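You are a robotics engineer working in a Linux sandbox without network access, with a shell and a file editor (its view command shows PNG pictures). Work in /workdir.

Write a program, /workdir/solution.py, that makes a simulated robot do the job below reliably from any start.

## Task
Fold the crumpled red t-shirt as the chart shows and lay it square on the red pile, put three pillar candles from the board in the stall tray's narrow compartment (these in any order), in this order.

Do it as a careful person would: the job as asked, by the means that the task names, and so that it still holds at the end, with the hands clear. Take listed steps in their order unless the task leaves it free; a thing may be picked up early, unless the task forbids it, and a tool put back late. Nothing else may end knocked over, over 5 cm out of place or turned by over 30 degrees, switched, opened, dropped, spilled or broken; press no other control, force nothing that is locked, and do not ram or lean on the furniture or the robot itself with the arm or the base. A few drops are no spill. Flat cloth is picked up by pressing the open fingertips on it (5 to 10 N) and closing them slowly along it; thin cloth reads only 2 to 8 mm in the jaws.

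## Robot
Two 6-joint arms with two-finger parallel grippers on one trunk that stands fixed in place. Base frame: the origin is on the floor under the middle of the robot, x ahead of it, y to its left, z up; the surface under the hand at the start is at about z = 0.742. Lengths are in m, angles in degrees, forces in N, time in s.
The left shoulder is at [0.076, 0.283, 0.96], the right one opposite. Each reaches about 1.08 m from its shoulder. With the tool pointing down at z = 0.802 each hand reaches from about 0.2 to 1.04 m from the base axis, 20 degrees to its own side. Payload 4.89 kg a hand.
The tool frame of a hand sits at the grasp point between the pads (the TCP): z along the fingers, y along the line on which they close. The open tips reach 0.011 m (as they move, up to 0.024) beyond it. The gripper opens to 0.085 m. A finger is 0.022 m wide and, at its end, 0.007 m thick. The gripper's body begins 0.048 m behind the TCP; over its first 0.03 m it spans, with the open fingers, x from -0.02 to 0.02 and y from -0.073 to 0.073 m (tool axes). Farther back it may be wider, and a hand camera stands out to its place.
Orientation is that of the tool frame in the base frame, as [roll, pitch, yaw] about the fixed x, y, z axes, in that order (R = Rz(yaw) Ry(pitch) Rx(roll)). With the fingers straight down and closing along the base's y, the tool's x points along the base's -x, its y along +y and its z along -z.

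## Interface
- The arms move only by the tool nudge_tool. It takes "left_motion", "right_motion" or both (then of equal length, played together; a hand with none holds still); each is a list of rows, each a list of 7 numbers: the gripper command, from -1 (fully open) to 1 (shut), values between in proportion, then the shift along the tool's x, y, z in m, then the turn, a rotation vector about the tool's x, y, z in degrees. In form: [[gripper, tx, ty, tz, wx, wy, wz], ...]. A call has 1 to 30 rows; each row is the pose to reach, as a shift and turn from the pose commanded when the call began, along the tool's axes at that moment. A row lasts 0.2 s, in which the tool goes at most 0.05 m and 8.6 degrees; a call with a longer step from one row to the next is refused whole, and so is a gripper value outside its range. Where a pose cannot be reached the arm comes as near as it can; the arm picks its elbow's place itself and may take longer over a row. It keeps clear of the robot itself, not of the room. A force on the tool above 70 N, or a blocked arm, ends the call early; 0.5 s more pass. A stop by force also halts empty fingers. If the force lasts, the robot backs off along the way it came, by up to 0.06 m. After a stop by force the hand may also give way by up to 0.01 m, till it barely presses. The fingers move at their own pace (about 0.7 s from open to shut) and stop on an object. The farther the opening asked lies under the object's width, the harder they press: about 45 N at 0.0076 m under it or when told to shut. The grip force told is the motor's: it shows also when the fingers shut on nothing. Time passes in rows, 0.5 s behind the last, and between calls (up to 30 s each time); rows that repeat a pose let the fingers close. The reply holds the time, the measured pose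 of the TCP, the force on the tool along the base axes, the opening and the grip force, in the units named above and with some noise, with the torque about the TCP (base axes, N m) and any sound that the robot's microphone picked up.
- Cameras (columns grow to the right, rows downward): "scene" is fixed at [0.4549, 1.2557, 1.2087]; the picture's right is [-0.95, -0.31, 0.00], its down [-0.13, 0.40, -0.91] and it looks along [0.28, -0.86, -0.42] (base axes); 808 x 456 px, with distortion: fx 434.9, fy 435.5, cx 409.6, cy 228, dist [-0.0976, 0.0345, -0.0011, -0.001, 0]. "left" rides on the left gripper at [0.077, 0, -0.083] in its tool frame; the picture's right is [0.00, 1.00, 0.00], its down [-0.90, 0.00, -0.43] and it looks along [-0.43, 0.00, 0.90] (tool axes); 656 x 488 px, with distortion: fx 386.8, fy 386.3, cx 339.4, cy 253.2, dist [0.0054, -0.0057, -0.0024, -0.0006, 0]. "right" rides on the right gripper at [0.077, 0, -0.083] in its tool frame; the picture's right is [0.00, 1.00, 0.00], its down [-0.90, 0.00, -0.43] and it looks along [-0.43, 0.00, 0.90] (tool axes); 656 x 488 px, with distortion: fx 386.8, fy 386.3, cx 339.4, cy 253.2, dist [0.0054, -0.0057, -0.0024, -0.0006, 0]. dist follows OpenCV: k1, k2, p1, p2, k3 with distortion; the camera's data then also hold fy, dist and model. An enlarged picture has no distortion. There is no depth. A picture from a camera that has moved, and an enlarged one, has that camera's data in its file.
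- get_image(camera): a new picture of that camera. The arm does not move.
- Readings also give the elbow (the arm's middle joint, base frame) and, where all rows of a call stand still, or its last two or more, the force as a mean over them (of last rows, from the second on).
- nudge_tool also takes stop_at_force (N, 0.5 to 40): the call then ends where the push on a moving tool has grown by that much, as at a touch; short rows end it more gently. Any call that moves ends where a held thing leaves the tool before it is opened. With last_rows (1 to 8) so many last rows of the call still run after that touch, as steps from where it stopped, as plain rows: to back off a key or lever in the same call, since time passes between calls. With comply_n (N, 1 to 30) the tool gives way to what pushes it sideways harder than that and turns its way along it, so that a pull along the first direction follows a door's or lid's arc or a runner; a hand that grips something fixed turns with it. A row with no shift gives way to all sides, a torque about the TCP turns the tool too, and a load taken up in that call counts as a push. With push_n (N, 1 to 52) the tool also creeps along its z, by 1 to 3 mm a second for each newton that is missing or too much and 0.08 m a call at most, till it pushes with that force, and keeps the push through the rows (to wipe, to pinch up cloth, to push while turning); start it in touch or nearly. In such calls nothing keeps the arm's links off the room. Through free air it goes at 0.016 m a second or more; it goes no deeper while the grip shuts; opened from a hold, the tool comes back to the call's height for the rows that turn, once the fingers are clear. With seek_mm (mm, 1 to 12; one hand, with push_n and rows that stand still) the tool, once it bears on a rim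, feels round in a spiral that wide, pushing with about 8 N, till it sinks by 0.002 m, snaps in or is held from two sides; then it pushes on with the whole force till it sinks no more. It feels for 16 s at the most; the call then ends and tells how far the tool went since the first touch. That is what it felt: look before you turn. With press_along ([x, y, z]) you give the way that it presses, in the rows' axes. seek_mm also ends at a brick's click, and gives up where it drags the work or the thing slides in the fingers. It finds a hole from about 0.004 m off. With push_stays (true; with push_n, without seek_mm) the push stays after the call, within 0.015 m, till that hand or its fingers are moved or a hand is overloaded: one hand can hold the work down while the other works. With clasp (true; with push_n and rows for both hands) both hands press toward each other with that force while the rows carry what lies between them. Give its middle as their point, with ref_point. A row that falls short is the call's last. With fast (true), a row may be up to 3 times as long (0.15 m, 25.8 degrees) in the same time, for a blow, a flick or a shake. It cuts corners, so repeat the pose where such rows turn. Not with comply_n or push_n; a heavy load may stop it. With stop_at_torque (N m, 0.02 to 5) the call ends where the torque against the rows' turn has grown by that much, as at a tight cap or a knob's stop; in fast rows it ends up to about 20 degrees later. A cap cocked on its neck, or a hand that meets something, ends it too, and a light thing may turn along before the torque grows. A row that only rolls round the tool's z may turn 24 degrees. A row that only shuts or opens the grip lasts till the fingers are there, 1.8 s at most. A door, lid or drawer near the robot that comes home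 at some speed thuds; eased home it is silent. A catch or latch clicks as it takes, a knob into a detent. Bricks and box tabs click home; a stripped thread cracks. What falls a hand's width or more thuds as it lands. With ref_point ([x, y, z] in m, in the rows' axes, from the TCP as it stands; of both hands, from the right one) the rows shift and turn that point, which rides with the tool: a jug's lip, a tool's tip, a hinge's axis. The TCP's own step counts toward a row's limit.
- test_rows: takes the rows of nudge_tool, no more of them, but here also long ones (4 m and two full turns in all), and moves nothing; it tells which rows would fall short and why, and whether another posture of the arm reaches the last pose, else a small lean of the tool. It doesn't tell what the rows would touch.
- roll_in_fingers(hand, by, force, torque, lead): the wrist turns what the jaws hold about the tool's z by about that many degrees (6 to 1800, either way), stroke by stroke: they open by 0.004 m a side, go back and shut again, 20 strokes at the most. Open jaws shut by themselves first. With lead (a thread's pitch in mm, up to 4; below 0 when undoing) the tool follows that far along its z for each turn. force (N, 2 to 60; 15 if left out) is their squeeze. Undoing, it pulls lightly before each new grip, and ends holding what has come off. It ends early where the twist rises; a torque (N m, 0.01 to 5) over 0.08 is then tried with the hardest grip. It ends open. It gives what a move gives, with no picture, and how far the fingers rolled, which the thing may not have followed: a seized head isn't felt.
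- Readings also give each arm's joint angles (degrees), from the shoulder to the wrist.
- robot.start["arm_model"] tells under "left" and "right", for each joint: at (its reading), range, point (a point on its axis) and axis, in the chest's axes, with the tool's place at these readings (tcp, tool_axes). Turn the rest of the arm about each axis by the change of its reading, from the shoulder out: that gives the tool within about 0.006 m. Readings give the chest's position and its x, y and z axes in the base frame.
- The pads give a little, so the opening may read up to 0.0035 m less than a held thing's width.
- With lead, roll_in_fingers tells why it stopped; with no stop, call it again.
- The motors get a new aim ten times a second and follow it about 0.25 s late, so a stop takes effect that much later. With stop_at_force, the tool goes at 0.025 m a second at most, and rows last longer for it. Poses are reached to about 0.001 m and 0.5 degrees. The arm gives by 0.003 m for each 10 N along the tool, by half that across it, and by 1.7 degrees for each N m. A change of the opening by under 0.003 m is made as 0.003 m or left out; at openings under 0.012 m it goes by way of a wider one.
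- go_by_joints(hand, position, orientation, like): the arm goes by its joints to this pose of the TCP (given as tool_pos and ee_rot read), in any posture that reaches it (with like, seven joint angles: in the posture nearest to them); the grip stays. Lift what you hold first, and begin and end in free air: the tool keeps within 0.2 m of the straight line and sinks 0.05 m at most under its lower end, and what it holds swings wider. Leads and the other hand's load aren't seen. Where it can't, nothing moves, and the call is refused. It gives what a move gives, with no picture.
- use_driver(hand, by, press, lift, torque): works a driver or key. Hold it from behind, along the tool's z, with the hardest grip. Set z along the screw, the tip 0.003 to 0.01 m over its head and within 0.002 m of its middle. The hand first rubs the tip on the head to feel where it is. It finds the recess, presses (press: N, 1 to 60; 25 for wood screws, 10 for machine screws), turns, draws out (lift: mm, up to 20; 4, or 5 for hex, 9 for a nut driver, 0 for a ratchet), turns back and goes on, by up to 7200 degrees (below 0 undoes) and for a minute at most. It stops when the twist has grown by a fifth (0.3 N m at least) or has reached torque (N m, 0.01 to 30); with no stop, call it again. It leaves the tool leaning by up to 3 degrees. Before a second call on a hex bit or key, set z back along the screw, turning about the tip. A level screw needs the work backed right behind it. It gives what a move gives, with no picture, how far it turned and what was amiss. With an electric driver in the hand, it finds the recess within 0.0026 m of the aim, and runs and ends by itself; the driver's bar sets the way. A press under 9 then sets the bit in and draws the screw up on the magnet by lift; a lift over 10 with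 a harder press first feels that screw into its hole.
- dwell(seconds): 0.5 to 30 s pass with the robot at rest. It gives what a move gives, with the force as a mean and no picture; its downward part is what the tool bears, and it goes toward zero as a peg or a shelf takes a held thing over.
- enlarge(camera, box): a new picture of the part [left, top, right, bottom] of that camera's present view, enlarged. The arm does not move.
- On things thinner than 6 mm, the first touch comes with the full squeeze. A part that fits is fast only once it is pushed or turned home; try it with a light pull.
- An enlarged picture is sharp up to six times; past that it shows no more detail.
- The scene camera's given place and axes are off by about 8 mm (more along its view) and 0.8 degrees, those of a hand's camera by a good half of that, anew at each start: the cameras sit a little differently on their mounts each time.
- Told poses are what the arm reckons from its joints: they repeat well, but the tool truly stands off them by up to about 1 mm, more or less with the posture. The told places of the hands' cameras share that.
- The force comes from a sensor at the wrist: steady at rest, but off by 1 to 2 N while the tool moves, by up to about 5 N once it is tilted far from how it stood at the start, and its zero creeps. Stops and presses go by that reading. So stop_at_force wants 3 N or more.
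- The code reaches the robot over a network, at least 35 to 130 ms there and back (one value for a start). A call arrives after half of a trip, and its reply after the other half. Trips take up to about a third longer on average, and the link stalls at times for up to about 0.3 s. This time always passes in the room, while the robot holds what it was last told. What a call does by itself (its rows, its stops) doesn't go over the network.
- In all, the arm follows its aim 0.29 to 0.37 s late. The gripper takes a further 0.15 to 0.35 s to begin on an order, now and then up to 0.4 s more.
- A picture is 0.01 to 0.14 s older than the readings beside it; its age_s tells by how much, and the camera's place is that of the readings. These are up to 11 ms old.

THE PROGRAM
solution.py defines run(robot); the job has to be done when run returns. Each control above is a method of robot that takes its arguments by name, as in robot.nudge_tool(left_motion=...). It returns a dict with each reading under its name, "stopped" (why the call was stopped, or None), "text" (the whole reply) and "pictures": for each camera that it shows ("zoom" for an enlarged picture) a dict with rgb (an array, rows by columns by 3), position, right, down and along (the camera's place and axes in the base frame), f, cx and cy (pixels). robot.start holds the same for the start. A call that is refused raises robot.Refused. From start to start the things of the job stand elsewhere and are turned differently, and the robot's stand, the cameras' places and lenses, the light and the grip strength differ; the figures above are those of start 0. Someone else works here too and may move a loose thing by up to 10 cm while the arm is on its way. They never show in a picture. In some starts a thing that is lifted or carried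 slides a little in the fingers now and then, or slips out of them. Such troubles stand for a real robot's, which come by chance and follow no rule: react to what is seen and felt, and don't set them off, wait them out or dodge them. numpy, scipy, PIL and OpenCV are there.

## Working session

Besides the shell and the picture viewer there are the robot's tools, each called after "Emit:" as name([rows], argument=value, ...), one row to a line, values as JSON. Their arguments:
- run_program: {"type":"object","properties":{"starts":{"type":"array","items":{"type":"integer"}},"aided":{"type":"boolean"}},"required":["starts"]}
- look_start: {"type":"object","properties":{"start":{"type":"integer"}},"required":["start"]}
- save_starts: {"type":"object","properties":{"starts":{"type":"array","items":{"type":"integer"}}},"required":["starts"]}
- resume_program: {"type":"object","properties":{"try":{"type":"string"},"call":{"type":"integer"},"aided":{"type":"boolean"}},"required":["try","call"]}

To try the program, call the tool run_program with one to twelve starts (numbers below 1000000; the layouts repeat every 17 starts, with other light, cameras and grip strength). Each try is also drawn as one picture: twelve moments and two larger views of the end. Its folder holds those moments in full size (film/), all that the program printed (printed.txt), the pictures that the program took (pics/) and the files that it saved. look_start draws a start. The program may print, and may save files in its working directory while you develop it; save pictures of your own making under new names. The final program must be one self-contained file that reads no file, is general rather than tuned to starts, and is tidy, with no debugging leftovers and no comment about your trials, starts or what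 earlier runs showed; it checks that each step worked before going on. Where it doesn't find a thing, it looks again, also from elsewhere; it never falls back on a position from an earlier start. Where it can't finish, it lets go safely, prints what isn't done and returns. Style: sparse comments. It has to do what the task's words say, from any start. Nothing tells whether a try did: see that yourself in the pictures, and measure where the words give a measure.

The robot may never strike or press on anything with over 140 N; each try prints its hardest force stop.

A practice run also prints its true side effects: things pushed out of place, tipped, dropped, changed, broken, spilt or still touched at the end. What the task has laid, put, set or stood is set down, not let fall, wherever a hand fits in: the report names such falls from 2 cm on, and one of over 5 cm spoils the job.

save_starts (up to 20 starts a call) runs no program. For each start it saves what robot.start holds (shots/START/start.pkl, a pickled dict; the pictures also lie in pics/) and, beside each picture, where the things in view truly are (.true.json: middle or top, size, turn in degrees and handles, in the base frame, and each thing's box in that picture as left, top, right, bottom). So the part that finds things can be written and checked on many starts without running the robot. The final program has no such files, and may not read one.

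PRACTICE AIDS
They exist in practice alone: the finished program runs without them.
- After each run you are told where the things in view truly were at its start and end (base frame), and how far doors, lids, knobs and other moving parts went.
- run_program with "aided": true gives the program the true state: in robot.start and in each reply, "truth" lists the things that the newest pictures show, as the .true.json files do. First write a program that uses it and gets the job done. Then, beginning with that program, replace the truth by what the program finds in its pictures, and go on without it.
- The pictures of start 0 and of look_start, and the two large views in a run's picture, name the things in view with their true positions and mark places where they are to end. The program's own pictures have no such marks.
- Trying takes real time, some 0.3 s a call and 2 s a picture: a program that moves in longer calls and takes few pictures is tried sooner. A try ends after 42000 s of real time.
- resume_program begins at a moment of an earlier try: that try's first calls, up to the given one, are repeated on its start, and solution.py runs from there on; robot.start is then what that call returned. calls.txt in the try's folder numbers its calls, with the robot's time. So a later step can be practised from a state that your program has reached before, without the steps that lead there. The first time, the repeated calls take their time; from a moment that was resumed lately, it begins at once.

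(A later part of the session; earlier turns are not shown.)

```bash
cd /workdir && cat src/70_worker.py src/80_folding.py; cat dev/debug.py /tmp/exp.py dev/build.sh
```

```text
# ---------------------------------------------------------------- looking and reaching

CAMERA = np.array([0.077, 0, -0.083 - TIP])
TABLE_GUESS = 0.742


def sighting(target, distance, R, off_axis):
    """The pose that shows the target so many degrees off the fingers' direction."""
    cos, sin = toward(off_axis)
    return Pose(target - R @ (CAMERA + distance * np.array([-sin, 0, cos])), R)


def outward(hand, xy):
    return bearing(np.asarray(xy)[..., :2] - ARM_BASE[hand][:2])


def distance_from(hand, xy):
    return length(np.asarray(xy)[..., :2] - ARM_BASE[hand][:2])


def nearer_hand(xy):
    return min(HANDS, key=lambda hand: abs(distance_from(hand, xy) - 0.6))


class Worker:
    def __init__(self, robot):
        self.robot, self.arms, self.bench = robot, Arms(robot), None
        self.mounts, self.tints, self.holding = {}, {}, set()

    def alone(self, poses):
        """These poses, with an idle hand out of the way."""
        return {**{hand: PARK[hand] for hand in HANDS if hand not in self.holding}, **poses}

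    def travel(self, goal, opening=None, tether=np.inf):
        path = free_way(self.bench, self.arms.poses(), goal, tether)
        self.arms.move(list(goal), Step(path, opening, 0.22))

    def follow(self, *legs, speed=0.2):
        self.arms.move(list(legs[0][0]), *(Step(leg, speed=speed) for leg in legs))

    def release(self, opening, *legs):
        hands, self.holding = list(self.holding), set()
        self.arms.move(hands, Step(opening=opening), *(Step(leg, speed=0.08) for leg in legs[:-1]), Step(legs[-1]))

    def picture(self, hand):
        return self.robot.get_image(camera=hand)['pictures'][hand]

    def look(self, hand):
        return View(self.picture(hand), self.mounts[hand], self.tints[hand])

    def overlook(self, xy, distance, offsets, hand=None):
        """Views from above of points ahead and left of a spot, as seen from the arm's base."""
        hand = hand or nearer_hand(xy)
        place, views = Place(xy, outward(hand, xy)), []
        for offset in offsets:
            target = at_height(place.point(*offset), self.bench.z)
            goals = [self.alone({hand: sighting(target, distance, tool(place.heading, lean), 14)})
                     for lean in sorted(range(-44, 45, 3), key=lambda lean: abs(lean + 14))]
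            slacks = slack(self.bench, [{**self.arms.poses(), **goal} for goal in goals])
            self.travel(goals[np.minimum(slacks, 0.005).argmax()], FULL_OPEN)
            views.append(self.look(hand))
        return views

    def survey(self):
        middle = np.mean([pose.tip[1] for pose in self.arms.poses().values()]) + 0.1
        lanes = {LEFT: 0.24 + 0.7 * middle, RIGHT: -0.22 + 0.5 * middle}
        shots = []
        for x, z, yaw, ahead, aside in [(0.42, 1.22, 0, -20, 0), (0.6, 1.25, 0, 5, 0),
                                        (0.66, 1.18, -75, 5, 15), (0.66, 1.18, 75, -5, -15)]:
            self.travel({h: Pose(np.array([x, lanes[h], z]), tool(yaw * SIDE[h], ahead, aside * SIDE[h]))
                         for h in HANDS}, FULL_OPEN)
            shots += [(hand, self.picture(hand)) for hand in HANDS]
        self.mounts = fit_mounts(shots)
        self.tints = {hand: table_tint([p for h, p in shots if h == hand]) for hand in HANDS}
        views = [View(picture, self.mounts[hand], self.tints[hand]) for hand, picture in shots]
        self.bench = Bench(views, self.touch_table(ROOM.depth(bare_table(views, TABLE_GUESS))))

    def touch_table(self, room):
        merits = {h: np.minimum(room, 0.15) - 0.3 * abs(distance_from(h, ROOM.xy) - 0.65) for h in HANDS}
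        hand = max(HANDS, key=lambda h: merits[h].max())
        xy = ROOM.xy.reshape(-1, 2)[merits[hand].argmax()]
        above = {hand: Pose(at_height(xy, TABLE_GUESS + 0.25), tool(outward(hand, xy)))}
        self.travel(self.alone(above), 0.015)
        self.follow([moved(above, -0.225 * UP)])
        if not self.arms.move([hand], Step([moved(above, -0.28 * UP)], speed=0.02), stop_at_force=5):
            raise Setback('the table was not felt')
        self.arms.move([hand], Step(rows=4), push_n=3)
        z = self.arms.pose(hand).tip[2]
        self.follow([above])
        return z


# ---------------------------------------------------------------- folding

class Folder(Worker):
    def pair(self, place, ahead, half_span, height, lean=0.0, pinch=False):
        """A station of both hands side by side, closing along the place's heading."""
        tips = {h: at_height(place.point(ahead, SIDE[h] * half_span), self.bench.z + height) for h in HANDS}
        return Station(tips, place.heading + 90, lean * toward(place.heading), pinch)

    def pinch(self, above, down, opening, feel=False):
        hands = list(above[-1])
        self.travel(self.alone(above[-1]), opening)
        if feel:
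            self.arms.move(hands, Step(down, speed=0.025), stop_at_force=4)
        else:
            self.follow([{hand: Pose(tip + (0.003 + 0.011 * abs(R[2, 0])) * UP, R)
                          for hand, (tip, R) in down[-1].items()}])
        self.arms.move(hands, Step(rows=3), push_n=6)
        self.holding.update(hands)
        self.arms.move(hands, Step(opening=0, rows=2), push_n=6)
        self.check_hold()

    def check_hold(self):
        if any(self.arms.width(hand) < 0.0008 for hand in self.holding):
            raise Setback('the cloth is not in the fingers')

    def span(self):
        return length(self.arms.pose(LEFT).tip - self.arms.pose(RIGHT).tip)

    def see_cloth(self, distance=0.6, offsets=((-0.14, 0), (0.12, 0))):
        for _ in range(3):
            cloth = Cloth(self.overlook(self.bench.shirt, distance, offsets), self.bench)
            shift, self.bench.shirt = length(cloth.middle - self.bench.shirt), cloth.middle
            if shift < 0.08:
                break
        return cloth

    def take_corner(self, cloth, costs, onward):
        """Pinch a sharp corner; beside a rim the fingers close along the rim if they can."""
        bench = self.bench
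        inward, blunt = cloth.corners()
        spots = cloth.outline + 0.013 * inward
        unfit = excess(0.015 - np.minimum(bench.inside(spots), bench.off_tray(spots))[:, None], 0.005)
        costs = {h: costs[h] + 50 * blunt + unfit + reach_cost(h, spots[:, None], outward(h, spots[:, None]))
                 for h in costs}
        hand = min(costs, key=lambda h: costs[h].min())
        spot, way_in = spots[costs[hand].argmin()], inward[costs[hand].argmin()]
        off_rim = bench.clear(spot)
        if abs(off_rim) < 0.05:
            around = toward(np.arange(0, 360, 30))
            way_in = np.sign(off_rim) * unit(bench.clear(spot + 0.015 * around) @ around)
        choices = []
        for twist in range(-60, 91, 30):
            xy = spot + max(0.022 + 0.024 * abs(toward(twist)[1]) - abs(off_rim), 0) * way_in
            choices.append((abs(twist) / 10, [
                Station({hand: at_height(xy, bench.z + z)}, bearing(way_in) + twist, pinch=z < 0.1)
                for xy, z in [(xy, 0.06), (xy, 0.012), *onward(hand, xy)]]))
        above, down, *legs = best_route(bench, choices, [0])
        self.pinch(above, [moved(down[-1], -0.015 * UP)], 0.04, feel=True)
        return hand, legs

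    def unfurl(self, cloth):
        """Trail the shirt by a corner, take its far end too, stretch it and draw it onto the table."""
        def trail(hand, xy):
            start, end = place.point(-0.1, SIDE[hand] * np.array([-0.17, 0.28]))
            return [(xy, 0.42), ((xy + start) / 2, 0.69), (start, 0.64), (end, 0.2)]

        place = plan_draw(self.bench)
        left = np.clip(place.local(cloth.outline)[1], -0.1, 0.1)
        holder, legs = self.take_corner(cloth, {h: -20 * SIDE[h] * left for h in HANDS}, trail)
        self.follow(*legs[:2])
        self.check_hold()
        self.bench.shirt = place.point(-0.1)
        self.follow(*legs[2:])
        hand = OTHER[holder]
        cloth = Cloth(self.overlook(place.point(-0.1, 0.08 * SIDE[hand]), 0.45, [(-0.03, 0)], hand), self.bench)
        self.take_corner(cloth, {hand: -100 * SIDE[hand] * place.local(cloth.outline)[1]}, lambda hand, xy: [])

        legs = route(self.bench, [self.pair(place, *stop)._replace(yaw=place.heading) for stop in DRAW])

        def narrowed(poses, by):
            return {h: Pose(tip - at_height(by * SIDE[h] * toward(place.heading + 90), 0), R)
                    for h, (tip, R) in poses.items()}

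        self.travel(narrowed(legs[0][0], DRAW[0][1] - self.span() / 2), tether=self.span() + 0.005)
        self.arms.move(HANDS, Step([narrowed(legs[0][0], -0.015)], speed=0.025), stop_at_force=4)
        self.check_hold()
        spare = DRAW[0][1] - self.span() / 2 + 0.008
        self.follow(*([narrowed(poses, spare) for poses in leg] for leg in legs[:3]), legs[3])
        self.release(0.05, legs[4])

    def lay_out(self, collar, goal):
        """Lift the shirt by its shoulders and lay it down from the hem on."""
        across = collar.grips[LEFT] - collar.grips[RIGHT]
        start, half = Place(collar.grips[RIGHT] + across / 2, wrap(bearing(across) - 90)), length(across) / 2
        taut = SHOULDER[1] - 0.004
        above, down, *lift, lower, lay, clear, up = route(self.bench, [
            self.pair(start, 0, half, 0.07), self.pair(start, 0, half, 0, pinch=True),
            self.pair(start, -0.08, taut, 0.42), self.pair(goal, -0.35, taut, 0.55),
            self.pair(goal, -0.5, taut, 0.47), self.pair(goal, -0.228, taut, 0.18, 20),
            self.pair(goal, SHOULDER[0], taut, 0.012, 25), self.pair(goal, SHOULDER[0], taut, 0.04, 25),
            self.pair(goal, SHOULDER[0] - 0.03, taut, 0.14, 20)])
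        self.pinch(above, down, 0.03)
        self.follow(*lift)
        self.check_hold()
        self.bench.shirt = goal.point(HEM / 2)
        self.follow(lower, lay)
        self.release(0.03, clear, up)

    def tuck(self, shirt, side, drags):
        """Lift the shirt along a fold line and lay it down again over its hanging side and sleeve."""
        def station(hands, place, out, height, stretch=0.003, pinch=False):
            spots = place.point(grips + (stretch, -stretch), side * (FOLD_LINE + out))
            return Station(dict(zip(hands, at_height(spots, self.bench.z + height))), place.heading, pinch=pinch)

        grips, after = np.array(TUCK_GRIPS), after_tuck(shirt, side, drags)
        grips[1] += np.clip(0.012 - self.bench.inside(shirt.point(grips[1], side * FOLD_LINE)), 0, 0.07)
        above, down, lift, *lay, clear, up = best_route(self.bench, [(0, [
            station(hands, shirt, 0, 0.07, 0), station(hands, shirt, 0, 0, 0, True),
            *(station(hands, shirt, *spot) for spot in ((-0.17, 0.18), (-0.17, 0.145), (-0.08, 0.065),
                                                        (-0.04, 0.035), (0.005, 0.012))),
            *(station(hands, after, *spot) for spot in ((-0.015, 0.006), (0.01, 0.014), (0, 0.14)))])
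            for hands in (HANDS, HANDS[::-1])])
        self.pinch(above, down, 0.032)
        self.follow(lift)
        self.check_hold()
        self.bench.shirt = after.point(HEM / 2)
        self.follow(*lay)
        self.release(0.014, clear, up)
        return after


import sys, os, pickle, time
np.set_printoptions(precision=3, suppress=True, linewidth=200)
class Spy:
    """logs calls and saves pictures"""
    def __init__(s, robot):
        sys.stdout = open('log.txt', 'w', buffering=1)
        s.r, s.Refused, s.start, s.n, s.t0, s.truth = robot, robot.Refused, robot.start, 0, time.time(), {}
        if 'left_tool_pos' not in s.start: s.start = robot.dwell(seconds=.5)
        s.last = s.start
        s.k = int(os.getcwd().split('start')[-1])
        global SPY; SPY = s
    def where(s):
        f = sys._getframe(2); out = []
        while f and f.f_code.co_name != 'run':
            if f.f_code.co_name[0] != '<': out.append(f.f_code.co_name)
            f = f.f_back
        return [o for o in out[::-1] if o not in ('move', 'picture', 'look', 'attempt', 'traced')]
    def save(s, tag, **d):
        s.n += 1; pickle.dump(dict(d, tag=tag), open(f'p{s.n:03d}.pkl', 'wb')); return s.n
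    def __getattr__(s, name):
        def call(**kw):
            r = getattr(s.r, name)(**kw); w = s.where()
            if name in ('get_image', 'enlarge'):
                p = next(iter(r['pictures'].values()))
                n = s.save('/'.join(w[-2:]), **p, truth=r.get('truth'), cam=kw['camera'], reading={k: v for k, v in s.last.items() if k[:4] in ('left', 'righ')})
                t = [t for t in r.get('truth') or [] if t['name'] == 'red t-shirt']
                for x in r.get('truth') or []: s.truth[x['name']] = x
                print('pic', n, kw['camera'], '/'.join(w), t and {k: t[0].get(k) for k in ('own_corners', 'neck', 'top_z')})
            elif name == 'test_rows':
                if 'short' in r['text']: print('TEST', '/'.join(w), r['text'][:400])
            else:
                s.last = r
                print(f"  [{'/'.join(w[-3:])}] t={r['time']} real={time.time()-s.t0:.0f}", *[f"{h[0]}: p={r[h+'_tool_pos']} F={r.get(h+'_mean force', r[h+'_ft_force'])} w={r[h+'_gripper_width']}" for h in HANDS if h + '_motion' in kw],
                      *[l[:150] for l in r['text'].split('\n') if not l.startswith(('time', 'left_', 'right_', 'chest', 'left joints', 'right joints'))])
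            return r
        return call
def film(tag, box=None):
    r = SPY.r.enlarge(camera='scene', box=list(box)) if box else SPY.r.get_image(camera='scene')
    print('film', SPY.save(tag, **next(iter(r['pictures'].values())), truth=r.get('truth'), cam='scene'), tag)
_route = best_route
def best_route(*a, **k):
    legs = _route(*a, **k)
    print('  route', *[f"{h[0]}: yaw {bearing(legs[1][-1][h].R[:,1])-90:.0f} leans {[int(np.degrees(np.arccos(min(1,-l[-1][h].R[2,2])))+.5) for l in legs]}" for h in legs[0][0]])
    return legs
_Cloth = Cloth.__init__
def _cloth(s, views, bench, *a, **k):
    _Cloth(s, views, bench, *a, **k)
    g = Grid(Place(s.middle, 0), .33, .33, .0012); pts = at_height(g.xy, bench.z + .005); im = np.zeros(g.shape + (3,), np.uint8)
    for v in views[::-1]:
        m = v.shows(pts); im[m] = cv2.remap(v.rgb, v.project(pts).astype(np.float32), None, 1)[m]
    c = s.collar(); print('  collar', round(s.misfit, 1), c)
    for P, col, r in [(s.outline[::4], (0, 0, 255), 1)] + ([(np.array(list(c.grips.values())), (0, 255, 0), 3)] if c else []):
        for q in g.index(P).T: cv2.circle(im, (int(q[1]), int(q[0])), r, col, -1)
    SPY.save('ortho', rgb=im[::-1, ::-1].copy())
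Cloth.__init__ = _cloth
def keep(job, name='state', **more):
    pickle.dump(dict(bench=job.bench.__dict__, mounts=job.mounts, tints=job.tints, **more), open(name + '.pkl', 'wb'))
def run(robot):
    import traceback
    try: main(Spy(robot))
    except Exception: print('CRASH', traceback.format_exc())
def main(robot):
    f=Folder(robot)
    print(__name__, Place.__module__)
    f.survey(); print('z',f.bench.z, SPY.truth['pillar candle']['foot_top_z'][0]-.009, f.bench.stall)
    L=plan_layout(f.bench); print(L)
    fo=f.follow
    def follow(*legs,**k):
        who=sys._getframe(1).f_code.co_name
        if who in('unfurl','lay_out'): film(who)
        fo(*legs,**k)
    f.follow=follow
    f.unfurl(f.see_cloth(.42,[(-.03,0)]))
    for i in range(2):
        c=f.see_cloth().collar()
        if not c: return
        f.lay_out(c,L.flat)
    f.see_cloth()
#!/bin/sh
cd /workdir; cat src/*.py dev/debug.py /tmp/exp.py > solution.py; python3 -m py_compile solution.py
```

```bash
cd /workdir && for s in 0 5; do echo == $s; cut -c1-260 runs/039_start$s/log.txt | tail -32; done
```

```text
== 0
  [main/survey/travel] t=11.5 real=9 l: p=[0.6547, 0.3917, 1.2032] F=[0.0, -0.3, 0.2] w=0.0852 r: p=[0.6545, -0.1176, 1.2031] F=[0.7, 1.6, -0.3] w=0.0852
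pic 7 left main/survey {'own_corners': [[0.81, -0.088, 0.747], [0.754, 0.076, 0.748], [0.88, 0.046, 0.747], [0.856, -0.037, 0.747]], 'neck': [0.882, 0.048, 0.748], 'top_z': 0.805}
pic 8 right main/survey {'own_corners': [[0.81, -0.088, 0.747], [0.754, 0.076, 0.748], [0.88, 0.046, 0.747], [0.856, -0.037, 0.747]], 'neck': [0.882, 0.048, 0.748], 'top_z': 0.805}
  [survey/touch_table/travel] t=16.8 real=17 l: p=[0.7102, 0.4197, 1.0156] F=[-0.4, 0.1, 0.4] w=0.0147 r: p=[0.4496, -0.45, 1.224] F=[-0.6, 0.4, -0.3] w=0.0153
  [survey/touch_table/follow] t=18.8 real=18 l: p=[0.7092, 0.4204, 0.7908] F=[-0.2, -0.3, 0.3] w=0.0147
  [main/survey/touch_table] t=21.1 real=20 l: p=[0.7098, 0.4204, 0.7664] F=[0.0, 0.0, 1.3] w=0.0147 stopped in row 9 (left hand): the force on the tool changed by as much as was asked; the commanded pose now lies on the row's line, as far along as th
  [main/survey/touch_table] t=22.6 real=21 l: p=[0.7098, 0.4203, 0.7664] F=[-0.4, 0.04, 2.89] w=0.0147
  [survey/touch_table/follow] t=24.8 real=23 l: p=[0.7103, 0.4195, 1.015] F=[-0.4, -0.2, -0.6] w=0.0147
z 0.742400036554081 0.742 Stall(tray=Place(xy=array([0.827, 0.706]), heading=np.float64(-11.984561060049145)), pile=Box(place=Place(xy=array([0.855, 0.697]), heading=np.float64(-11.91289890198506)), ahead=np.float64(0.1107698880636852), left=np.float64(0.09973
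Layout(cost=np.float64(33.90966089902123), flat=Place(xy=array([0.968, 0.322]), heading=np.float64(-9.220846245852952)), tucks=[(-1, array([0.01 , 0.045])), (1, array([0.   , 0.003]))])
  [see_cloth/overlook/travel] t=49.5 real=67 l: p=[0.4511, 0.4503, 1.2253] F=[-0.2, 0.2, -0.1] w=0.0852 r: p=[0.7814, -0.0442, 1.0664] F=[-0.5, 1.1, -0.5] w=0.0852
pic 9 right main/see_cloth/overlook {'own_corners': [[0.81, -0.088, 0.747], [0.754, 0.076, 0.748], [0.88, 0.046, 0.747], [0.856, -0.037, 0.747]], 'neck': [0.882, 0.048, 0.748], 'top_z': 0.805}
  collar 31.5 None
CRASH Traceback (most recent call last):
  File "solution.py", line 1143, in run
    try: main(Spy(robot))
         ~~~~^^^^^^^^^^^^
  File "solution.py", line 1156, in main
    f.unfurl(f.see_cloth(.42,[(-.03,0)]))
    ~~~~~~~~^^^^^^^^^^^^^^^^^^^^^^^^^^^^^
  File "solution.py", line 1021, in unfurl
    holder, legs = self.take_corner(cloth, {h: -20 * SIDE[h] * left for h in HANDS}, trail)
                   ~~~~~~~~~~~~~~~~^^^^^^^^^^^^^^^^^^^^^^^^^^^^^^^^^^^^^^^^^^^^^^^^^^^^^^^^
  File "solution.py", line 1009, in take_corner
    above, down, *legs = best_route(bench, choices, [0])
                         ~~~~~~~~~~^^^^^^^^^^^^^^^^^^^^^
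  File "solution.py", line 1125, in best_route
    legs = _route(*a, **k)
  File "solution.py", line 809, in best_route
    raise Setback('the arms found no way')
<run_path>.Setback: the arms found no way

== 5
  [unfurl/take_corner/pinch] t=51.2 real=105 r: p=[0.6746, -0.259, 0.7657] F=[1.19, -0.19, 6.75] w=0.004
film 11 unfurl
  [unfurl/follow/follow] t=56.0 real=163 r: p=[0.7337, -0.0455, 1.4424] F=[-0.1, 2.0, -1.2] w=0.004
film 12 unfurl
  [unfurl/follow/follow] t=61.3 real=214 r: p=[0.804, -0.2661, 0.9589] F=[-0.3, 1.5, -0.4] w=0.004
  [unfurl/overlook/travel] t=64.4 real=244 l: p=[0.7881, 0.109, 1.0917] F=[-0.1, -0.3, 0.5] w=0.0853
pic 13 left main/unfurl/overlook {'own_corners': [[0.841, -0.147, 0.745], [0.819, -0.242, 0.951], [0.835, -0.046, 0.754], [0.726, 0.026, 0.739]], 'neck': [0.841, -0.036, 0.744], 'top_z': 0.956}
  collar 39.5 None
  route l: yaw -151 leans [10, 10]
  [take_corner/pinch/travel] t=68.7 real=285 l: p=[0.8785, -0.0271, 0.8218] F=[-0.6, -0.2, 0.8] w=0.0395
  [unfurl/take_corner/pinch] t=72.1 real=322 l: p=[0.8788, -0.0286, 0.764] F=[-0.8, 0.3, 2.4] w=0.0395 stopped in row 13 (left hand): the force on the tool changed by as much as was asked; the commanded pose now lies on the row's line, as far along as t
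  [unfurl/take_corner/pinch] t=73.5 real=336 l: p=[0.8786, -0.0283, 0.7636] F=[-0.38, -0.21, 3.88] w=0.0395
  [unfurl/take_corner/pinch] t=75.2 real=363 l: p=[0.8784, -0.0284, 0.7649] F=[0.15, -1.42, 6.23] w=0.0025
  route l: yaw -1 leans [20, 20, 0, 0, 0] r: yaw -1 leans [20, 20, 0, 0, 0]
  [main/unfurl/travel] t=80.2 real=422 l: p=[0.9072, 0.1643, 1.1814] F=[-0.7, 0.2, 0.4] w=0.0025 r: p=[0.9003, -0.1467, 1.1891] F=[-0.1, 0.8, -0.4] w=0.004 left hand out of reach, approached as far as the arm can: row 19 (row 19: joint 3 at its end (1 is at th
CRASH Traceback (most recent call last):
  File "solution.py", line 1143, in run
    try: main(Spy(robot))
         ~~~~^^^^^^^^^^^^
  File "solution.py", line 1156, in main
    f.unfurl(f.see_cloth(.42,[(-.03,0)]))
    ~~~~~~~~^^^^^^^^^^^^^^^^^^^^^^^^^^^^^
  File "solution.py", line 1036, in unfurl
    self.travel(narrowed(legs[0][0], DRAW[0][1] - self.span() / 2), tether=self.span() + 0.005)
    ~~~~~~~~~~~^^^^^^^^^^^^^^^^^^^^^^^^^^^^^^^^^^^^^^^^^^^^^^^^^^^^^^^^^^^^^^^^^^^^^^^^^^^^^^^^
  File "solution.py", line 896, in travel
    self.arms.move(list(goal), Step(path, opening, 0.22))
    ~~~~~~~~~~~~~~^^^^^^^^^^^^^^^^^^^^^^^^^^^^^^^^^^^^^^^
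  File "solution.py", line 335, in move
    raise Setback('a pose was out of reach')
<run_path>.Setback: a pose was out of reach
```

```bash
cd /workdir && for s in 3 14; do echo == $s; cut -c1-240 runs/039_start$s/log.txt | tail -n +20; done; cat dev/sheet.py dev/fake.py dev/load.py
```

```text
== 3
Layout(cost=np.float64(2.3911836743106503), flat=Place(xy=array([0.868, 0.098]), heading=np.float64(8.102313584820891)), tucks=[(-1, array([0.   , 0.016])), (1, array([0.01, 0.  ]))])
  [see_cloth/overlook/travel] t=35.5 real=41 l: p=[0.4488, 0.4497, 1.2225] F=[0.1, -0.2, -0.1] w=0.0851 r: p=[0.8122, -0.2575, 1.0659] F=[-0.3, -0.5, -0.3] w=0.0851
pic 9 right main/see_cloth/overlook {'own_corners': [[0.799, -0.33, 0.747], [0.701, -0.188, 0.747], [0.83, -0.183, 0.747], [0.83, -0.269, 0.747]], 'neck': [0.832, -0.18, 0.748], 'top_z': 0.804}
  collar 30.5 None
  route r: yaw -89 leans [0, 0, 0, 42, 57, 14]
  [take_corner/pinch/travel] t=40.7 real=47 l: p=[0.4502, 0.4499, 1.2235] F=[0.5, -0.4, -0.2] w=0.0405 r: p=[0.6988, -0.2027, 0.8273] F=[-0.1, -0.8, 0.4] w=0.0401
  [unfurl/take_corner/pinch] t=44.0 real=65 r: p=[0.7, -0.2042, 0.7713] F=[-0.1, 0.2, 1.3] w=0.0405 stopped in row 13 (right hand): the force on the tool changed by as much as was asked; the commanded pose now lies on the row's line, as far
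  [unfurl/take_corner/pinch] t=45.3 real=82 r: p=[0.7003, -0.2041, 0.7706] F=[-0.8, 0.31, 4.26] w=0.0405
  [unfurl/take_corner/pinch] t=47.0 real=99 r: p=[0.701, -0.2043, 0.7724] F=[0.57, 0.46, 6.96] w=0.004
film 11 unfurl
  [unfurl/follow/follow] t=51.8 real=156 r: p=[0.687, 0.018, 1.4481] F=[-1.8, -0.4, -1.6] w=0.004
film 12 unfurl
  [unfurl/follow/follow] t=57.2 real=213 r: p=[0.7015, -0.1846, 0.9659] F=[-0.9, -0.4, 0.2] w=0.004
  [unfurl/overlook/travel] t=59.9 real=238 l: p=[0.7183, 0.1707, 1.0931] F=[0.0, 0.5, -0.7] w=0.0851
pic 13 left main/unfurl/overlook {'own_corners': [[0.742, -0.043, 0.793], [0.694, -0.161, 0.952], [0.719, 0.036, 0.779], [0.637, 0.088, 0.743]], 'neck': [0.772, 0.069, 0.744], 'top_z': 0.961}
  collar 27.4 None
  route l: yaw -84 leans [0, 0]
  [take_corner/pinch/travel] t=62.5 real=264 l: p=[0.7337, 0.0819, 0.827] F=[-0.2, 0.1, 0.1] w=0.0401
  [unfurl/take_corner/pinch] t=66.0 real=299 l: p=[0.7331, 0.0829, 0.7666] F=[-0.1, 0.3, 1.7] w=0.0401 stopped in row 13 (left hand): the force on the tool changed by as much as was asked; the commanded pose now lies on the row's line, as f
  [unfurl/take_corner/pinch] t=67.3 real=311 l: p=[0.7333, 0.0829, 0.7663] F=[-0.68, 0.82, 4.8] w=0.0405
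  [unfurl/take_corner/pinch] t=73.4 real=390 l: p=[0.7336, 0.0824, 0.7682] F=[-0.38, -0.1, 5.77] w=0.0047
  route l: yaw 2 leans [20, 20, 0, 0, 0] r: yaw 2 leans [20, 20, 0, 0, 0]
  [main/unfurl/travel] t=77.0 real=427 l: p=[0.7838, 0.2662, 1.2014] F=[0.0, -0.6, 0.3] w=0.0047 r: p=[0.7922, -0.0629, 1.2048] F=[-1.7, 0.4, -1.0] w=0.004
  [main/unfurl] t=80.7 real=457 l: p=[0.7824, 0.3285, 1.2025] F=[-0.1, -3.8, 0.3] w=0.0044 r: p=[0.7952, -0.1246, 1.206] F=[-1.3, 3.5, -1.0] w=0.004 stopped in row 15 (left hand): the force on the tool changed by as much as was asked; the c
film 15 unfurl
  [unfurl/follow/follow] t=84.7 real=490 l: p=[0.4734, 0.2911, 0.8068] F=[0.0, 0.6, 0.1] w=0.0036 r: p=[0.4819, -0.1076, 0.8062] F=[-0.9, -0.1, 1.0] w=0.004
  [main/unfurl/release] t=87.2 real=501 l: p=[0.4723, 0.2927, 0.9462] F=[0.0, 0.2, -0.4] w=0.05 r: p=[0.4828, -0.1063, 0.9468] F=[-0.8, -0.6, 0.0] w=0.0503
  [see_cloth/overlook/travel] t=90.1 real=503 l: p=[0.6215, 0.1383, 1.2439] F=[-0.2, 0.9, -0.2] w=0.0847 r: p=[0.4514, -0.4496, 1.2243] F=[-0.8, -0.2, 0.4] w=0.0851
pic 16 left main/see_cloth/overlook {'own_corners': [[0.776, -0.073, 0.744], [0.447, -0.129, 0.747], [0.641, 0.186, 0.744], [0.78, 0.319, 0.751]], 'neck': [0.502, 0.325, 0.744], 'top_z': 0.774}
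  [see_cloth/overlook/travel] t=91.5 real=505 l: p=[0.7128, 0.092, 1.2347] F=[-0.1, -0.1, 0.2] w=0.0847 r: p=[0.4502, -0.4498, 1.2243] F=[-0.2, 0.2, 0.0] w=0.0851
pic 17 left main/see_cloth/overlook {'own_corners': [[0.776, -0.073, 0.744], [0.447, -0.129, 0.747], [0.641, 0.186, 0.744], [0.78, 0.319, 0.751]], 'neck': [0.502, 0.325, 0.744], 'top_z': 0.774}
  collar 35.4 None
== 14
Layout(cost=np.float64(17.450856893326925), flat=Place(xy=array([ 1.077, -0.108]), heading=np.float64(2.0550131987027327)), tucks=[(-1, array([0.047, 0.042])), (1, array([0.   , 0.007]))])
  [see_cloth/overlook/travel] t=48.8 real=65 l: p=[0.45, 0.4499, 1.2236] F=[0.1, 0.0, -0.3] w=0.0848 r: p=[0.9508, -0.5133, 1.0351] F=[-1.0, 0.7, -0.7] w=0.0853
pic 9 right main/see_cloth/overlook {'own_corners': [[1.092, -0.607, 0.737], [1.006, -0.457, 0.737], [1.136, -0.464, 0.737], [1.128, -0.549, 0.736]], 'neck': [1.137, -0.461, 0.737], 'top_z': 0.794}
  collar 26.1 None
  route r: yaw -26 leans [10, 10, 36, 64, 72, 22]
  [take_corner/pinch/travel] t=51.6 real=68 l: p=[0.4502, 0.4499, 1.2244] F=[0.4, 0.2, 0.1] w=0.04 r: p=[1.0033, -0.4924, 0.8151] F=[-0.2, -0.8, 0.6] w=0.0405
  [unfurl/take_corner/pinch] t=54.9 real=90 r: p=[1.0024, -0.4932, 0.7624] F=[-0.4, 0.3, 1.8] w=0.0405 stopped in row 13 (right hand): the force on the tool changed by as much as was asked; the commanded pose now lies on the row's line, as 
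  [unfurl/take_corner/pinch] t=56.2 real=102 r: p=[1.0024, -0.4932, 0.7619] F=[-0.82, 0.33, 4.19] w=0.0405
  [unfurl/take_corner/pinch] t=62.1 real=199 r: p=[1.0029, -0.4929, 0.7637] F=[-1.06, 0.38, 6.05] w=0.0075
film 11 unfurl
  [unfurl/follow/follow] t=67.3 real=251 r: p=[0.942, -0.208, 1.4288] F=[1.9, 1.7, -2.3] w=0.0067
film 12 unfurl
  [unfurl/follow/follow] t=72.9 real=302 r: p=[0.859, -0.3517, 0.9554] F=[-0.2, 0.4, 0.6] w=0.0065
  [unfurl/overlook/travel] t=77.1 real=350 l: p=[0.8073, 0.0591, 1.0785] F=[-0.3, 0.3, 0.0] w=0.0853
pic 13 left main/unfurl/overlook {'own_corners': [[0.927, -0.299, 0.733], [0.859, -0.314, 0.921], [0.858, -0.204, 0.736], [0.826, -0.031, 0.738]], 'neck': [0.915, -0.242, 0.733], 'top_z': 0.951}
  collar 23.8 None
  route l: yaw -116 leans [0, 0]
  [take_corner/pinch/travel] t=80.3 real=390 l: p=[0.8299, -0.0438, 0.8157] F=[0.2, 0.1, 0.3] w=0.04
  [unfurl/take_corner/pinch] t=83.8 real=422 l: p=[0.831, -0.0448, 0.7568] F=[0.5, 0.1, 1.5] w=0.04 stopped in row 13 (left hand): the force on the tool changed by as much as was asked; the commanded pose now lies on the row's line, as far 
  [unfurl/take_corner/pinch] t=85.1 real=433 l: p=[0.8311, -0.0448, 0.7564] F=[0.27, 0.28, 4.14] w=0.04
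  [unfurl/take_corner/pinch] t=91.0 real=490 l: p=[0.8303, -0.0448, 0.7578] F=[-0.77, 0.64, 5.84] w=0.004
  route l: yaw -9 leans [41, 41, 10, 10, 10] r: yaw -6 leans [30, 30, 0, 0, 0]
  [main/unfurl/travel] t=95.2 real=534 l: p=[0.9958, 0.1082, 1.1876] F=[-0.3, -0.5, -1.2] w=0.0035 r: p=[0.9637, -0.2559, 1.1924] F=[0.3, 1.2, -1.2] w=0.0065
  [main/unfurl] t=98.2 real=566 l: p=[1.0009, 0.1552, 1.1876] F=[-0.7, -2.9, -0.8] w=0.0045 r: p=[0.9587, -0.3042, 1.1927] F=[-0.1, 3.8, -1.2] w=0.0065 stopped in row 12 (right hand): the force on the tool changed by as much as was asked; t
film 15 unfurl
  [unfurl/follow/follow] t=103.1 real=622 l: p=[0.6946, 0.1546, 0.7957] F=[0.4, 0.3, 0.6] w=0.0035 r: p=[0.6554, -0.2444, 0.7947] F=[-0.2, 0.4, 0.8] w=0.0065
  [main/unfurl/release] t=105.4 real=640 l: p=[0.6958, 0.1594, 0.9348] F=[0.1, 0.0, -0.6] w=0.05 r: p=[0.6546, -0.2435, 0.9354] F=[-0.8, 0.4, -0.2] w=0.0505
  [see_cloth/overlook/travel] t=108.3 real=644 l: p=[0.4508, 0.4504, 1.2235] F=[0.5, -0.2, 0.5] w=0.0848 r: p=[0.7203, -0.1421, 1.2334] F=[-0.6, 0.5, 1.3] w=0.0853
pic 16 right main/see_cloth/overlook {'own_corners': [[0.871, -0.138, 0.76], [0.648, -0.2, 0.735], [0.924, -0.264, 0.733], [0.685, 0.188, 0.743]], 'neck': [0.887, 0.01, 0.733], 'top_z': 0.779}
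  [see_cloth/overlook/travel] t=109.9 real=645 l: p=[0.45, 0.4508, 1.2242] F=[0.8, 0.0, -0.1] w=0.0848 r: p=[0.817, -0.0991, 1.1918] F=[-0.1, 0.8, 0.4] w=0.0853
pic 17 right main/see_cloth/overlook {'own_corners': [[0.871, -0.138, 0.76], [0.648, -0.2, 0.735], [0.924, -0.264, 0.733], [0.685, 0.188, 0.743]], 'neck': [0.887, 0.01, 0.733], 'top_z': 0.779}
  collar 1.7 Collar(place=Place(xy=array([0.9  , 0.021]), heading=np.float64(28.811000802400287)), grips={'left': array([0.783, 0.117]), 'right': array([ 0.909, -0.13 ])})
  [see_cloth/overlook/travel] t=111.6 real=647 l: p=[0.4504, 0.4499, 1.2242] F=[-0.3, 0.0, 0.0] w=0.0848 r: p=[0.6607, -0.1359, 1.2362] F=[-0.9, 0.0, 0.6] w=0.0853
pic 19 right main/see_cloth/overlook {'own_corners': [[0.871, -0.138, 0.76], [0.648, -0.2, 0.735], [0.924, -0.264, 0.733], [0.685, 0.188, 0.743]], 'neck': [0.887, 0.01, 0.733], 'top_z': 0.779}
  [see_cloth/overlook/travel] t=113.0 real=648 l: p=[0.4499, 0.4499, 1.2243] F=[0.0, 0.4, 0.3] w=0.0848 r: p=[0.7545, -0.0912, 1.2104] F=[-0.2, 0.8, 0.0] w=0.0853
pic 20 right main/see_cloth/overlook {'own_corners': [[0.871, -0.138, 0.76], [0.648, -0.2, 0.735], [0.924, -0.264, 0.733], [0.685, 0.188, 0.743]], 'neck': [0.887, 0.01, 0.733], 'top_z': 0.779}
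  collar 1.1 Collar(place=Place(xy=array([0.901, 0.019]), heading=np.float64(28.831701114527476)), grips={'left': array([0.785, 0.115]), 'right': array([ 0.91 , -0.131])})
  route l: yaw -63 leans [0, 0, 0, 20, 10, 30, 40, 40, 30] r: yaw -63 leans [0, 0, 10, 10, 10, 30, 30, 30, 20]
  [lay_out/pinch/travel] t=120.3 real=654 l: p=[0.7826, 0.1151, 0.8244] F=[-0.1, 0.4, 0.3] w=0.0295 r: p=[0.9109, -0.1301, 0.8264] F=[-0.5, 0.3, 0.7] w=0.0295
  [pinch/follow/follow] t=121.5 real=659 l: p=[0.7846, 0.1161, 0.7587] F=[0.2, 0.1, 1.1] w=0.0295 r: p=[0.9109, -0.1311, 0.7582] F=[-1.1, 0.1, 1.3] w=0.0295
  [main/lay_out/pinch] t=122.8 real=669 l: p=[0.7851, 0.1162, 0.7578] F=[0.17, 0.07, 3.2] w=0.0295 r: p=[0.911, -0.131, 0.7573] F=[-1.74, -0.61, 3.75] w=0.0295
  [main/lay_out/pinch] t=128.8 real=727 l: p=[0.7852, 0.1158, 0.7582] F=[-0.98, 0.15, 5.92] w=0.0032 r: p=[0.9109, -0.1308, 0.7581] F=[-0.01, 0.89, 5.91] w=0.0035
film 22 lay_out
  [lay_out/follow/follow] t=134.6 real=771 l: p=[0.5695, 0.0073, 1.2221] F=[0.2, 0.1, -0.2] w=0.0032 r: p=[0.5797, -0.2587, 1.2239] F=[-0.3, 0.4, 0.2] w=0.0035
film 23 lay_out
  [lay_out/follow/follow] t=139.5 real=816 l: p=[0.994, 0.0252, 0.7615] F=[-0.5, 0.1, -0.7] w=0.0032 r: p=[1.0103, -0.2498, 0.7664] F=[0.0, 0.9, -0.1] w=0.0035
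  [main/lay_out/release] t=142.0 real=834 l: p=[0.9675, 0.024, 0.8922] F=[-0.5, 0.6, -1.0] w=0.03 r: p=[0.9812, -0.2473, 0.8942] F=[-0.6, 0.5, -0.6] w=0.0305
  [see_cloth/overlook/travel] t=146.3 real=837 l: p=[0.4528, 0.4515, 1.2258] F=[-0.3, -0.3, 0.0] w=0.0853 r: p=[0.6889, -0.1755, 1.2347] F=[-0.8, -0.5, 0.2] w=0.0853
pic 24 right main/see_cloth/overlook {'own_corners': [[0.636, 0.014, 0.687], [0.617, -0.295, 0.759], [0.959, -0.356, 0.734], [0.933, 0.073, 0.739]], 'neck': [1.064, -0.106, 0.733], 'top_z': 0.762}
  [see_cloth/overlook/travel] t=147.7 real=839 l: p=[0.4507, 0.4504, 1.2243] F=[0.0, 0.3, 0.0] w=0.0853 r: p=[0.7852, -0.1385, 1.2025] F=[0.0, -0.4, 0.6] w=0.0853
pic 25 right main/see_cloth/overlook {'own_corners': [[0.636, 0.014, 0.687], [0.617, -0.295, 0.759], [0.959, -0.356, 0.734], [0.933, 0.073, 0.739]], 'neck': [1.064, -0.106, 0.733], 'top_z': 0.762}
  collar 2.9 Collar(place=Place(xy=array([ 1.077, -0.104]), heading=np.float64(6.32093890461644)), grips={'left': array([1.007, 0.029]), 'right': array([ 1.025, -0.245])})
CRASH Traceback (most recent call last):
  File "solution.py", line 1143, in run
    try: main(Spy(robot))
         ~~~~^^^^^^^^^^^^
  File "solution.py", line 1160, in main
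    f.lay_out(c,L.flat)
    ~~~~~~~~~^^^^^^^^^^
  File "solution.py", line 1048, in lay_out
    above, down, *lift, lower, lay, clear, up = route(self.bench, [
                                                ~~~~~^^^^^^^^^^^^^^
        self.pair(start, 0, half, 0.07), self.pair(start, 0, half, 0, pinch=True),
        ^^^^^^^^^^^^^^^^^^^^^^^^^^^^^^^^^^^^^^^^^^^^^^^^^^^^^^^^^^^^^^^^^^^^^^^^^^
    ...<2 lines>...
        self.pair(goal, SHOULDER[0], taut, 0.012, 25), self.pair(goal, SHOULDER[0], taut, 0.04, 25),
        ^^^^^^^^^^^^^^^^^^^^^^^^^^^^^^^^^^^^^^^^^^^^^^^^^^^^^^^^^^^^^^^^^^^^^^^^^^^^^^^^^^^^^^^^^^^^
        self.pair(goal, SHOULDER[0] - 0.03, taut, 0.14, 20)])
        ^^^^^^^^^^^^^^^^^^^^^^^^^^^^^^^^^^^^^^^^^^^^^^^^^^^^^
  File "solution.py", line 814, in route
    return best_route(bench, [(0, stations)])
  File "solution.py", line 1125, in best_route
    legs = _route(*a, **k)
  File "solution.py", line 809, in best_route
    raise Setback('the arms found no way')
<run_path>.Setback: the arms found no way

import sys,glob,pickle,cv2,numpy as np,os,re
# sheet.py RUNPREFIX cols width [ids or tag regex]
runs=sorted(glob.glob(f'/workdir/runs/{sys.argv[1]}' + ('' if '_' in sys.argv[1] else '_*')),key=lambda r:int(r.split('start')[-1]))
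cols=int(sys.argv[2]); W=int(sys.argv[3]); H=int(W*float(os.environ.get("ASP",.66)))
sel=sys.argv[4:]
ims=[]
for run in runs:
  fs=sorted(glob.glob(run+'/p[0-9]*.pkl'))
  for j,f in enumerate(fs):
    p=pickle.load(open(f,'rb')); n=int(os.path.basename(f)[1:4])
    if sel and not any((int(s) in (n,j-len(fs))) if re.fullmatch(r'-?\d+',s) else re.search(s,p.get('tag','')) for s in sel): continue
    im=p['rgb'][:,:,::-1]
    if im.shape[1]==808 and 'CROP' in os.environ:
        x0,y0,x1,y1=map(int,os.environ['CROP'].split(',')); im=im[y0:y1,x0:x1]
    if 'box' in p:
        im=im.copy(); x0,x1,y0,y1=p['box']; r=(x1-x0)/im.shape[0]
        for x in np.arange(np.ceil(x0*10)/10,x1,.1):
            cv2.putText(im,'%.1f'%x,(2,int((x1-x)/r)),0,.5,(255,255,0),1)
            for y in np.arange(np.ceil(y0*10)/10,y1,.1):
                cv2.drawMarker(im,(int((y1-y)/r),int((x1-x)/r)),(255,255,0),0,7)
                cv2.putText(im,'%.1f'%y,(int((y1-y)/r)-10,im.shape[0]-4),0,.5,(255,255,0),1)
    k=min(W/im.shape[1],H/im.shape[0]); im=cv2.resize(im,None,fx=k,fy=k,interpolation=cv2.INTER_AREA)[:H,:W]
    c=np.zeros((H,W,3),np.uint8); c[:im.shape[0],:im.shape[1]]=im
    cv2.putText(c,run.split('start')[-1]+':'+str(n)+' '+p.get('tag',''),(5,16),0,.5,(0,255,255),1,cv2.LINE_AA); ims.append(c)
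while len(ims)%cols: ims.append(c*0)
cv2.imwrite('/tmp/a.png',np.vstack([np.hstack(ims[j:j+cols]) for j in range(0,len(ims),cols)]))
exec(open('/workdir/dev/load.py').read())
class Fake:
    class Refused(Exception): pass
    def __init__(s):
        s.P=dict(PARK); s.t=0; s.start=s.read()
    def read(s):
        d={'stopped':None,'text':''}
        for h in HANDS:
            d[h+'_tool_pos']=s.P[h].tip-TIP*s.P[h].R[:,2]; d[h+'_ee_rot']=Rotation.from_matrix(s.P[h].R).as_euler('xyz',degrees=True); d[h+'_gripper_width']=.004
        return d
    def nudge_tool(s,**kw):
        path=None
        for h in HANDS:
            if h+'_motion' in kw:
                rows=np.array(kw[h+'_motion']); p,R=s.P[h]; tcp=p-TIP*R[:,2]
                assert length(np.diff(np.vstack([[0,0,0],rows[:,1:4]]),axis=0)).max()<.05
                path=path or [dict(s.P) for _ in rows]
                for st,r in zip(path,rows):
                    R1=R@turned(r[4:]); st[h]=Pose(tcp+R@r[1:4]+TIP*R1[:,2],R1)
        s.P=path[-1]; s.t+=.2*len(path)+.5
        m=slack(None,path).min()
        if m<-.004: print('   SLACK %.3f'%m,sys._getframe(2).f_code.co_name,sys._getframe(3).f_code.co_name)
        return s.read()
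_route=route
def route(*a,**k):
    t0=time.time(); legs=_route(*a,**k)
    print('  ',sys._getframe(1).f_code.co_name,'%.1fs'%(time.time()-t0),*[f"{h[0]}: {legs[1][-1][h].tip[:2].round(2)} yaw {bearing(legs[1][-1][h].R[:,1])-90:.0f} leans {[int(np.degrees(np.arccos(min(1,-l[-1][h].R[2,2])))+.5) for l in legs]}" for h in legs[0][0]])
    return legs
B=pickle.load(open('/tmp/benches.pkl','rb')); PL=pickle.load(open('/tmp/plans.pkl','rb'))
import glob,pickle,sys,os,time,re,json
for _f in sorted(glob.glob('/workdir/src/*.py')): exec(compile(open(_f).read(),_f,'exec'))
np.set_printoptions(precision=4, suppress=True, linewidth=200)
def pics(run): return [pickle.load(open(f,'rb')) for f in sorted(glob.glob(run+'/p[0-9]*.pkl'))]
def runs(*pat): return sorted([r for p in pat for r in glob.glob(f'/workdir/runs/{p}'+('' if '_' in p else '_*'))],key=lambda r:int(r.split('start')[-1]))
def truth(P):
    T={}
    for p in P:
        for t in p.get('truth') or []:
            L=T.setdefault(t['name'],[]); k=t.get('centre',t.get('top'))
            if not any(np.allclose(k,u.get('centre',u.get('top')),atol=.003) for u in L): L.append(t)
    return T
def sheet(ims,cols,f='/tmp/a.png'):
    H=max(i.shape[0] for i in ims); W=max(i.shape[1] for i in ims)
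    ims=[np.pad(np.clip(i,0,255).astype(np.uint8),((0,H-i.shape[0]),(0,W-i.shape[1]),(0,0))) for i in ims]
    while len(ims)%cols: ims.append(ims[0]*0)
    cv2.imwrite(f,np.vstack([np.hstack(ims[j:j+cols]) for j in range(0,len(ims),cols)])[:,:,::-1])
def upright(im,label=''):
    im=np.ascontiguousarray(np.clip(im,0,255)[::-1,::-1].astype(np.uint8)); cv2.putText(im,str(label),(3,15),0,.5,(255,255,0),1,cv2.LINE_AA); return im
```

```bash
cd /workdir && ASP=1 python3 dev/sheet.py 039 5 380 ortho
```

```text
(no output)
```

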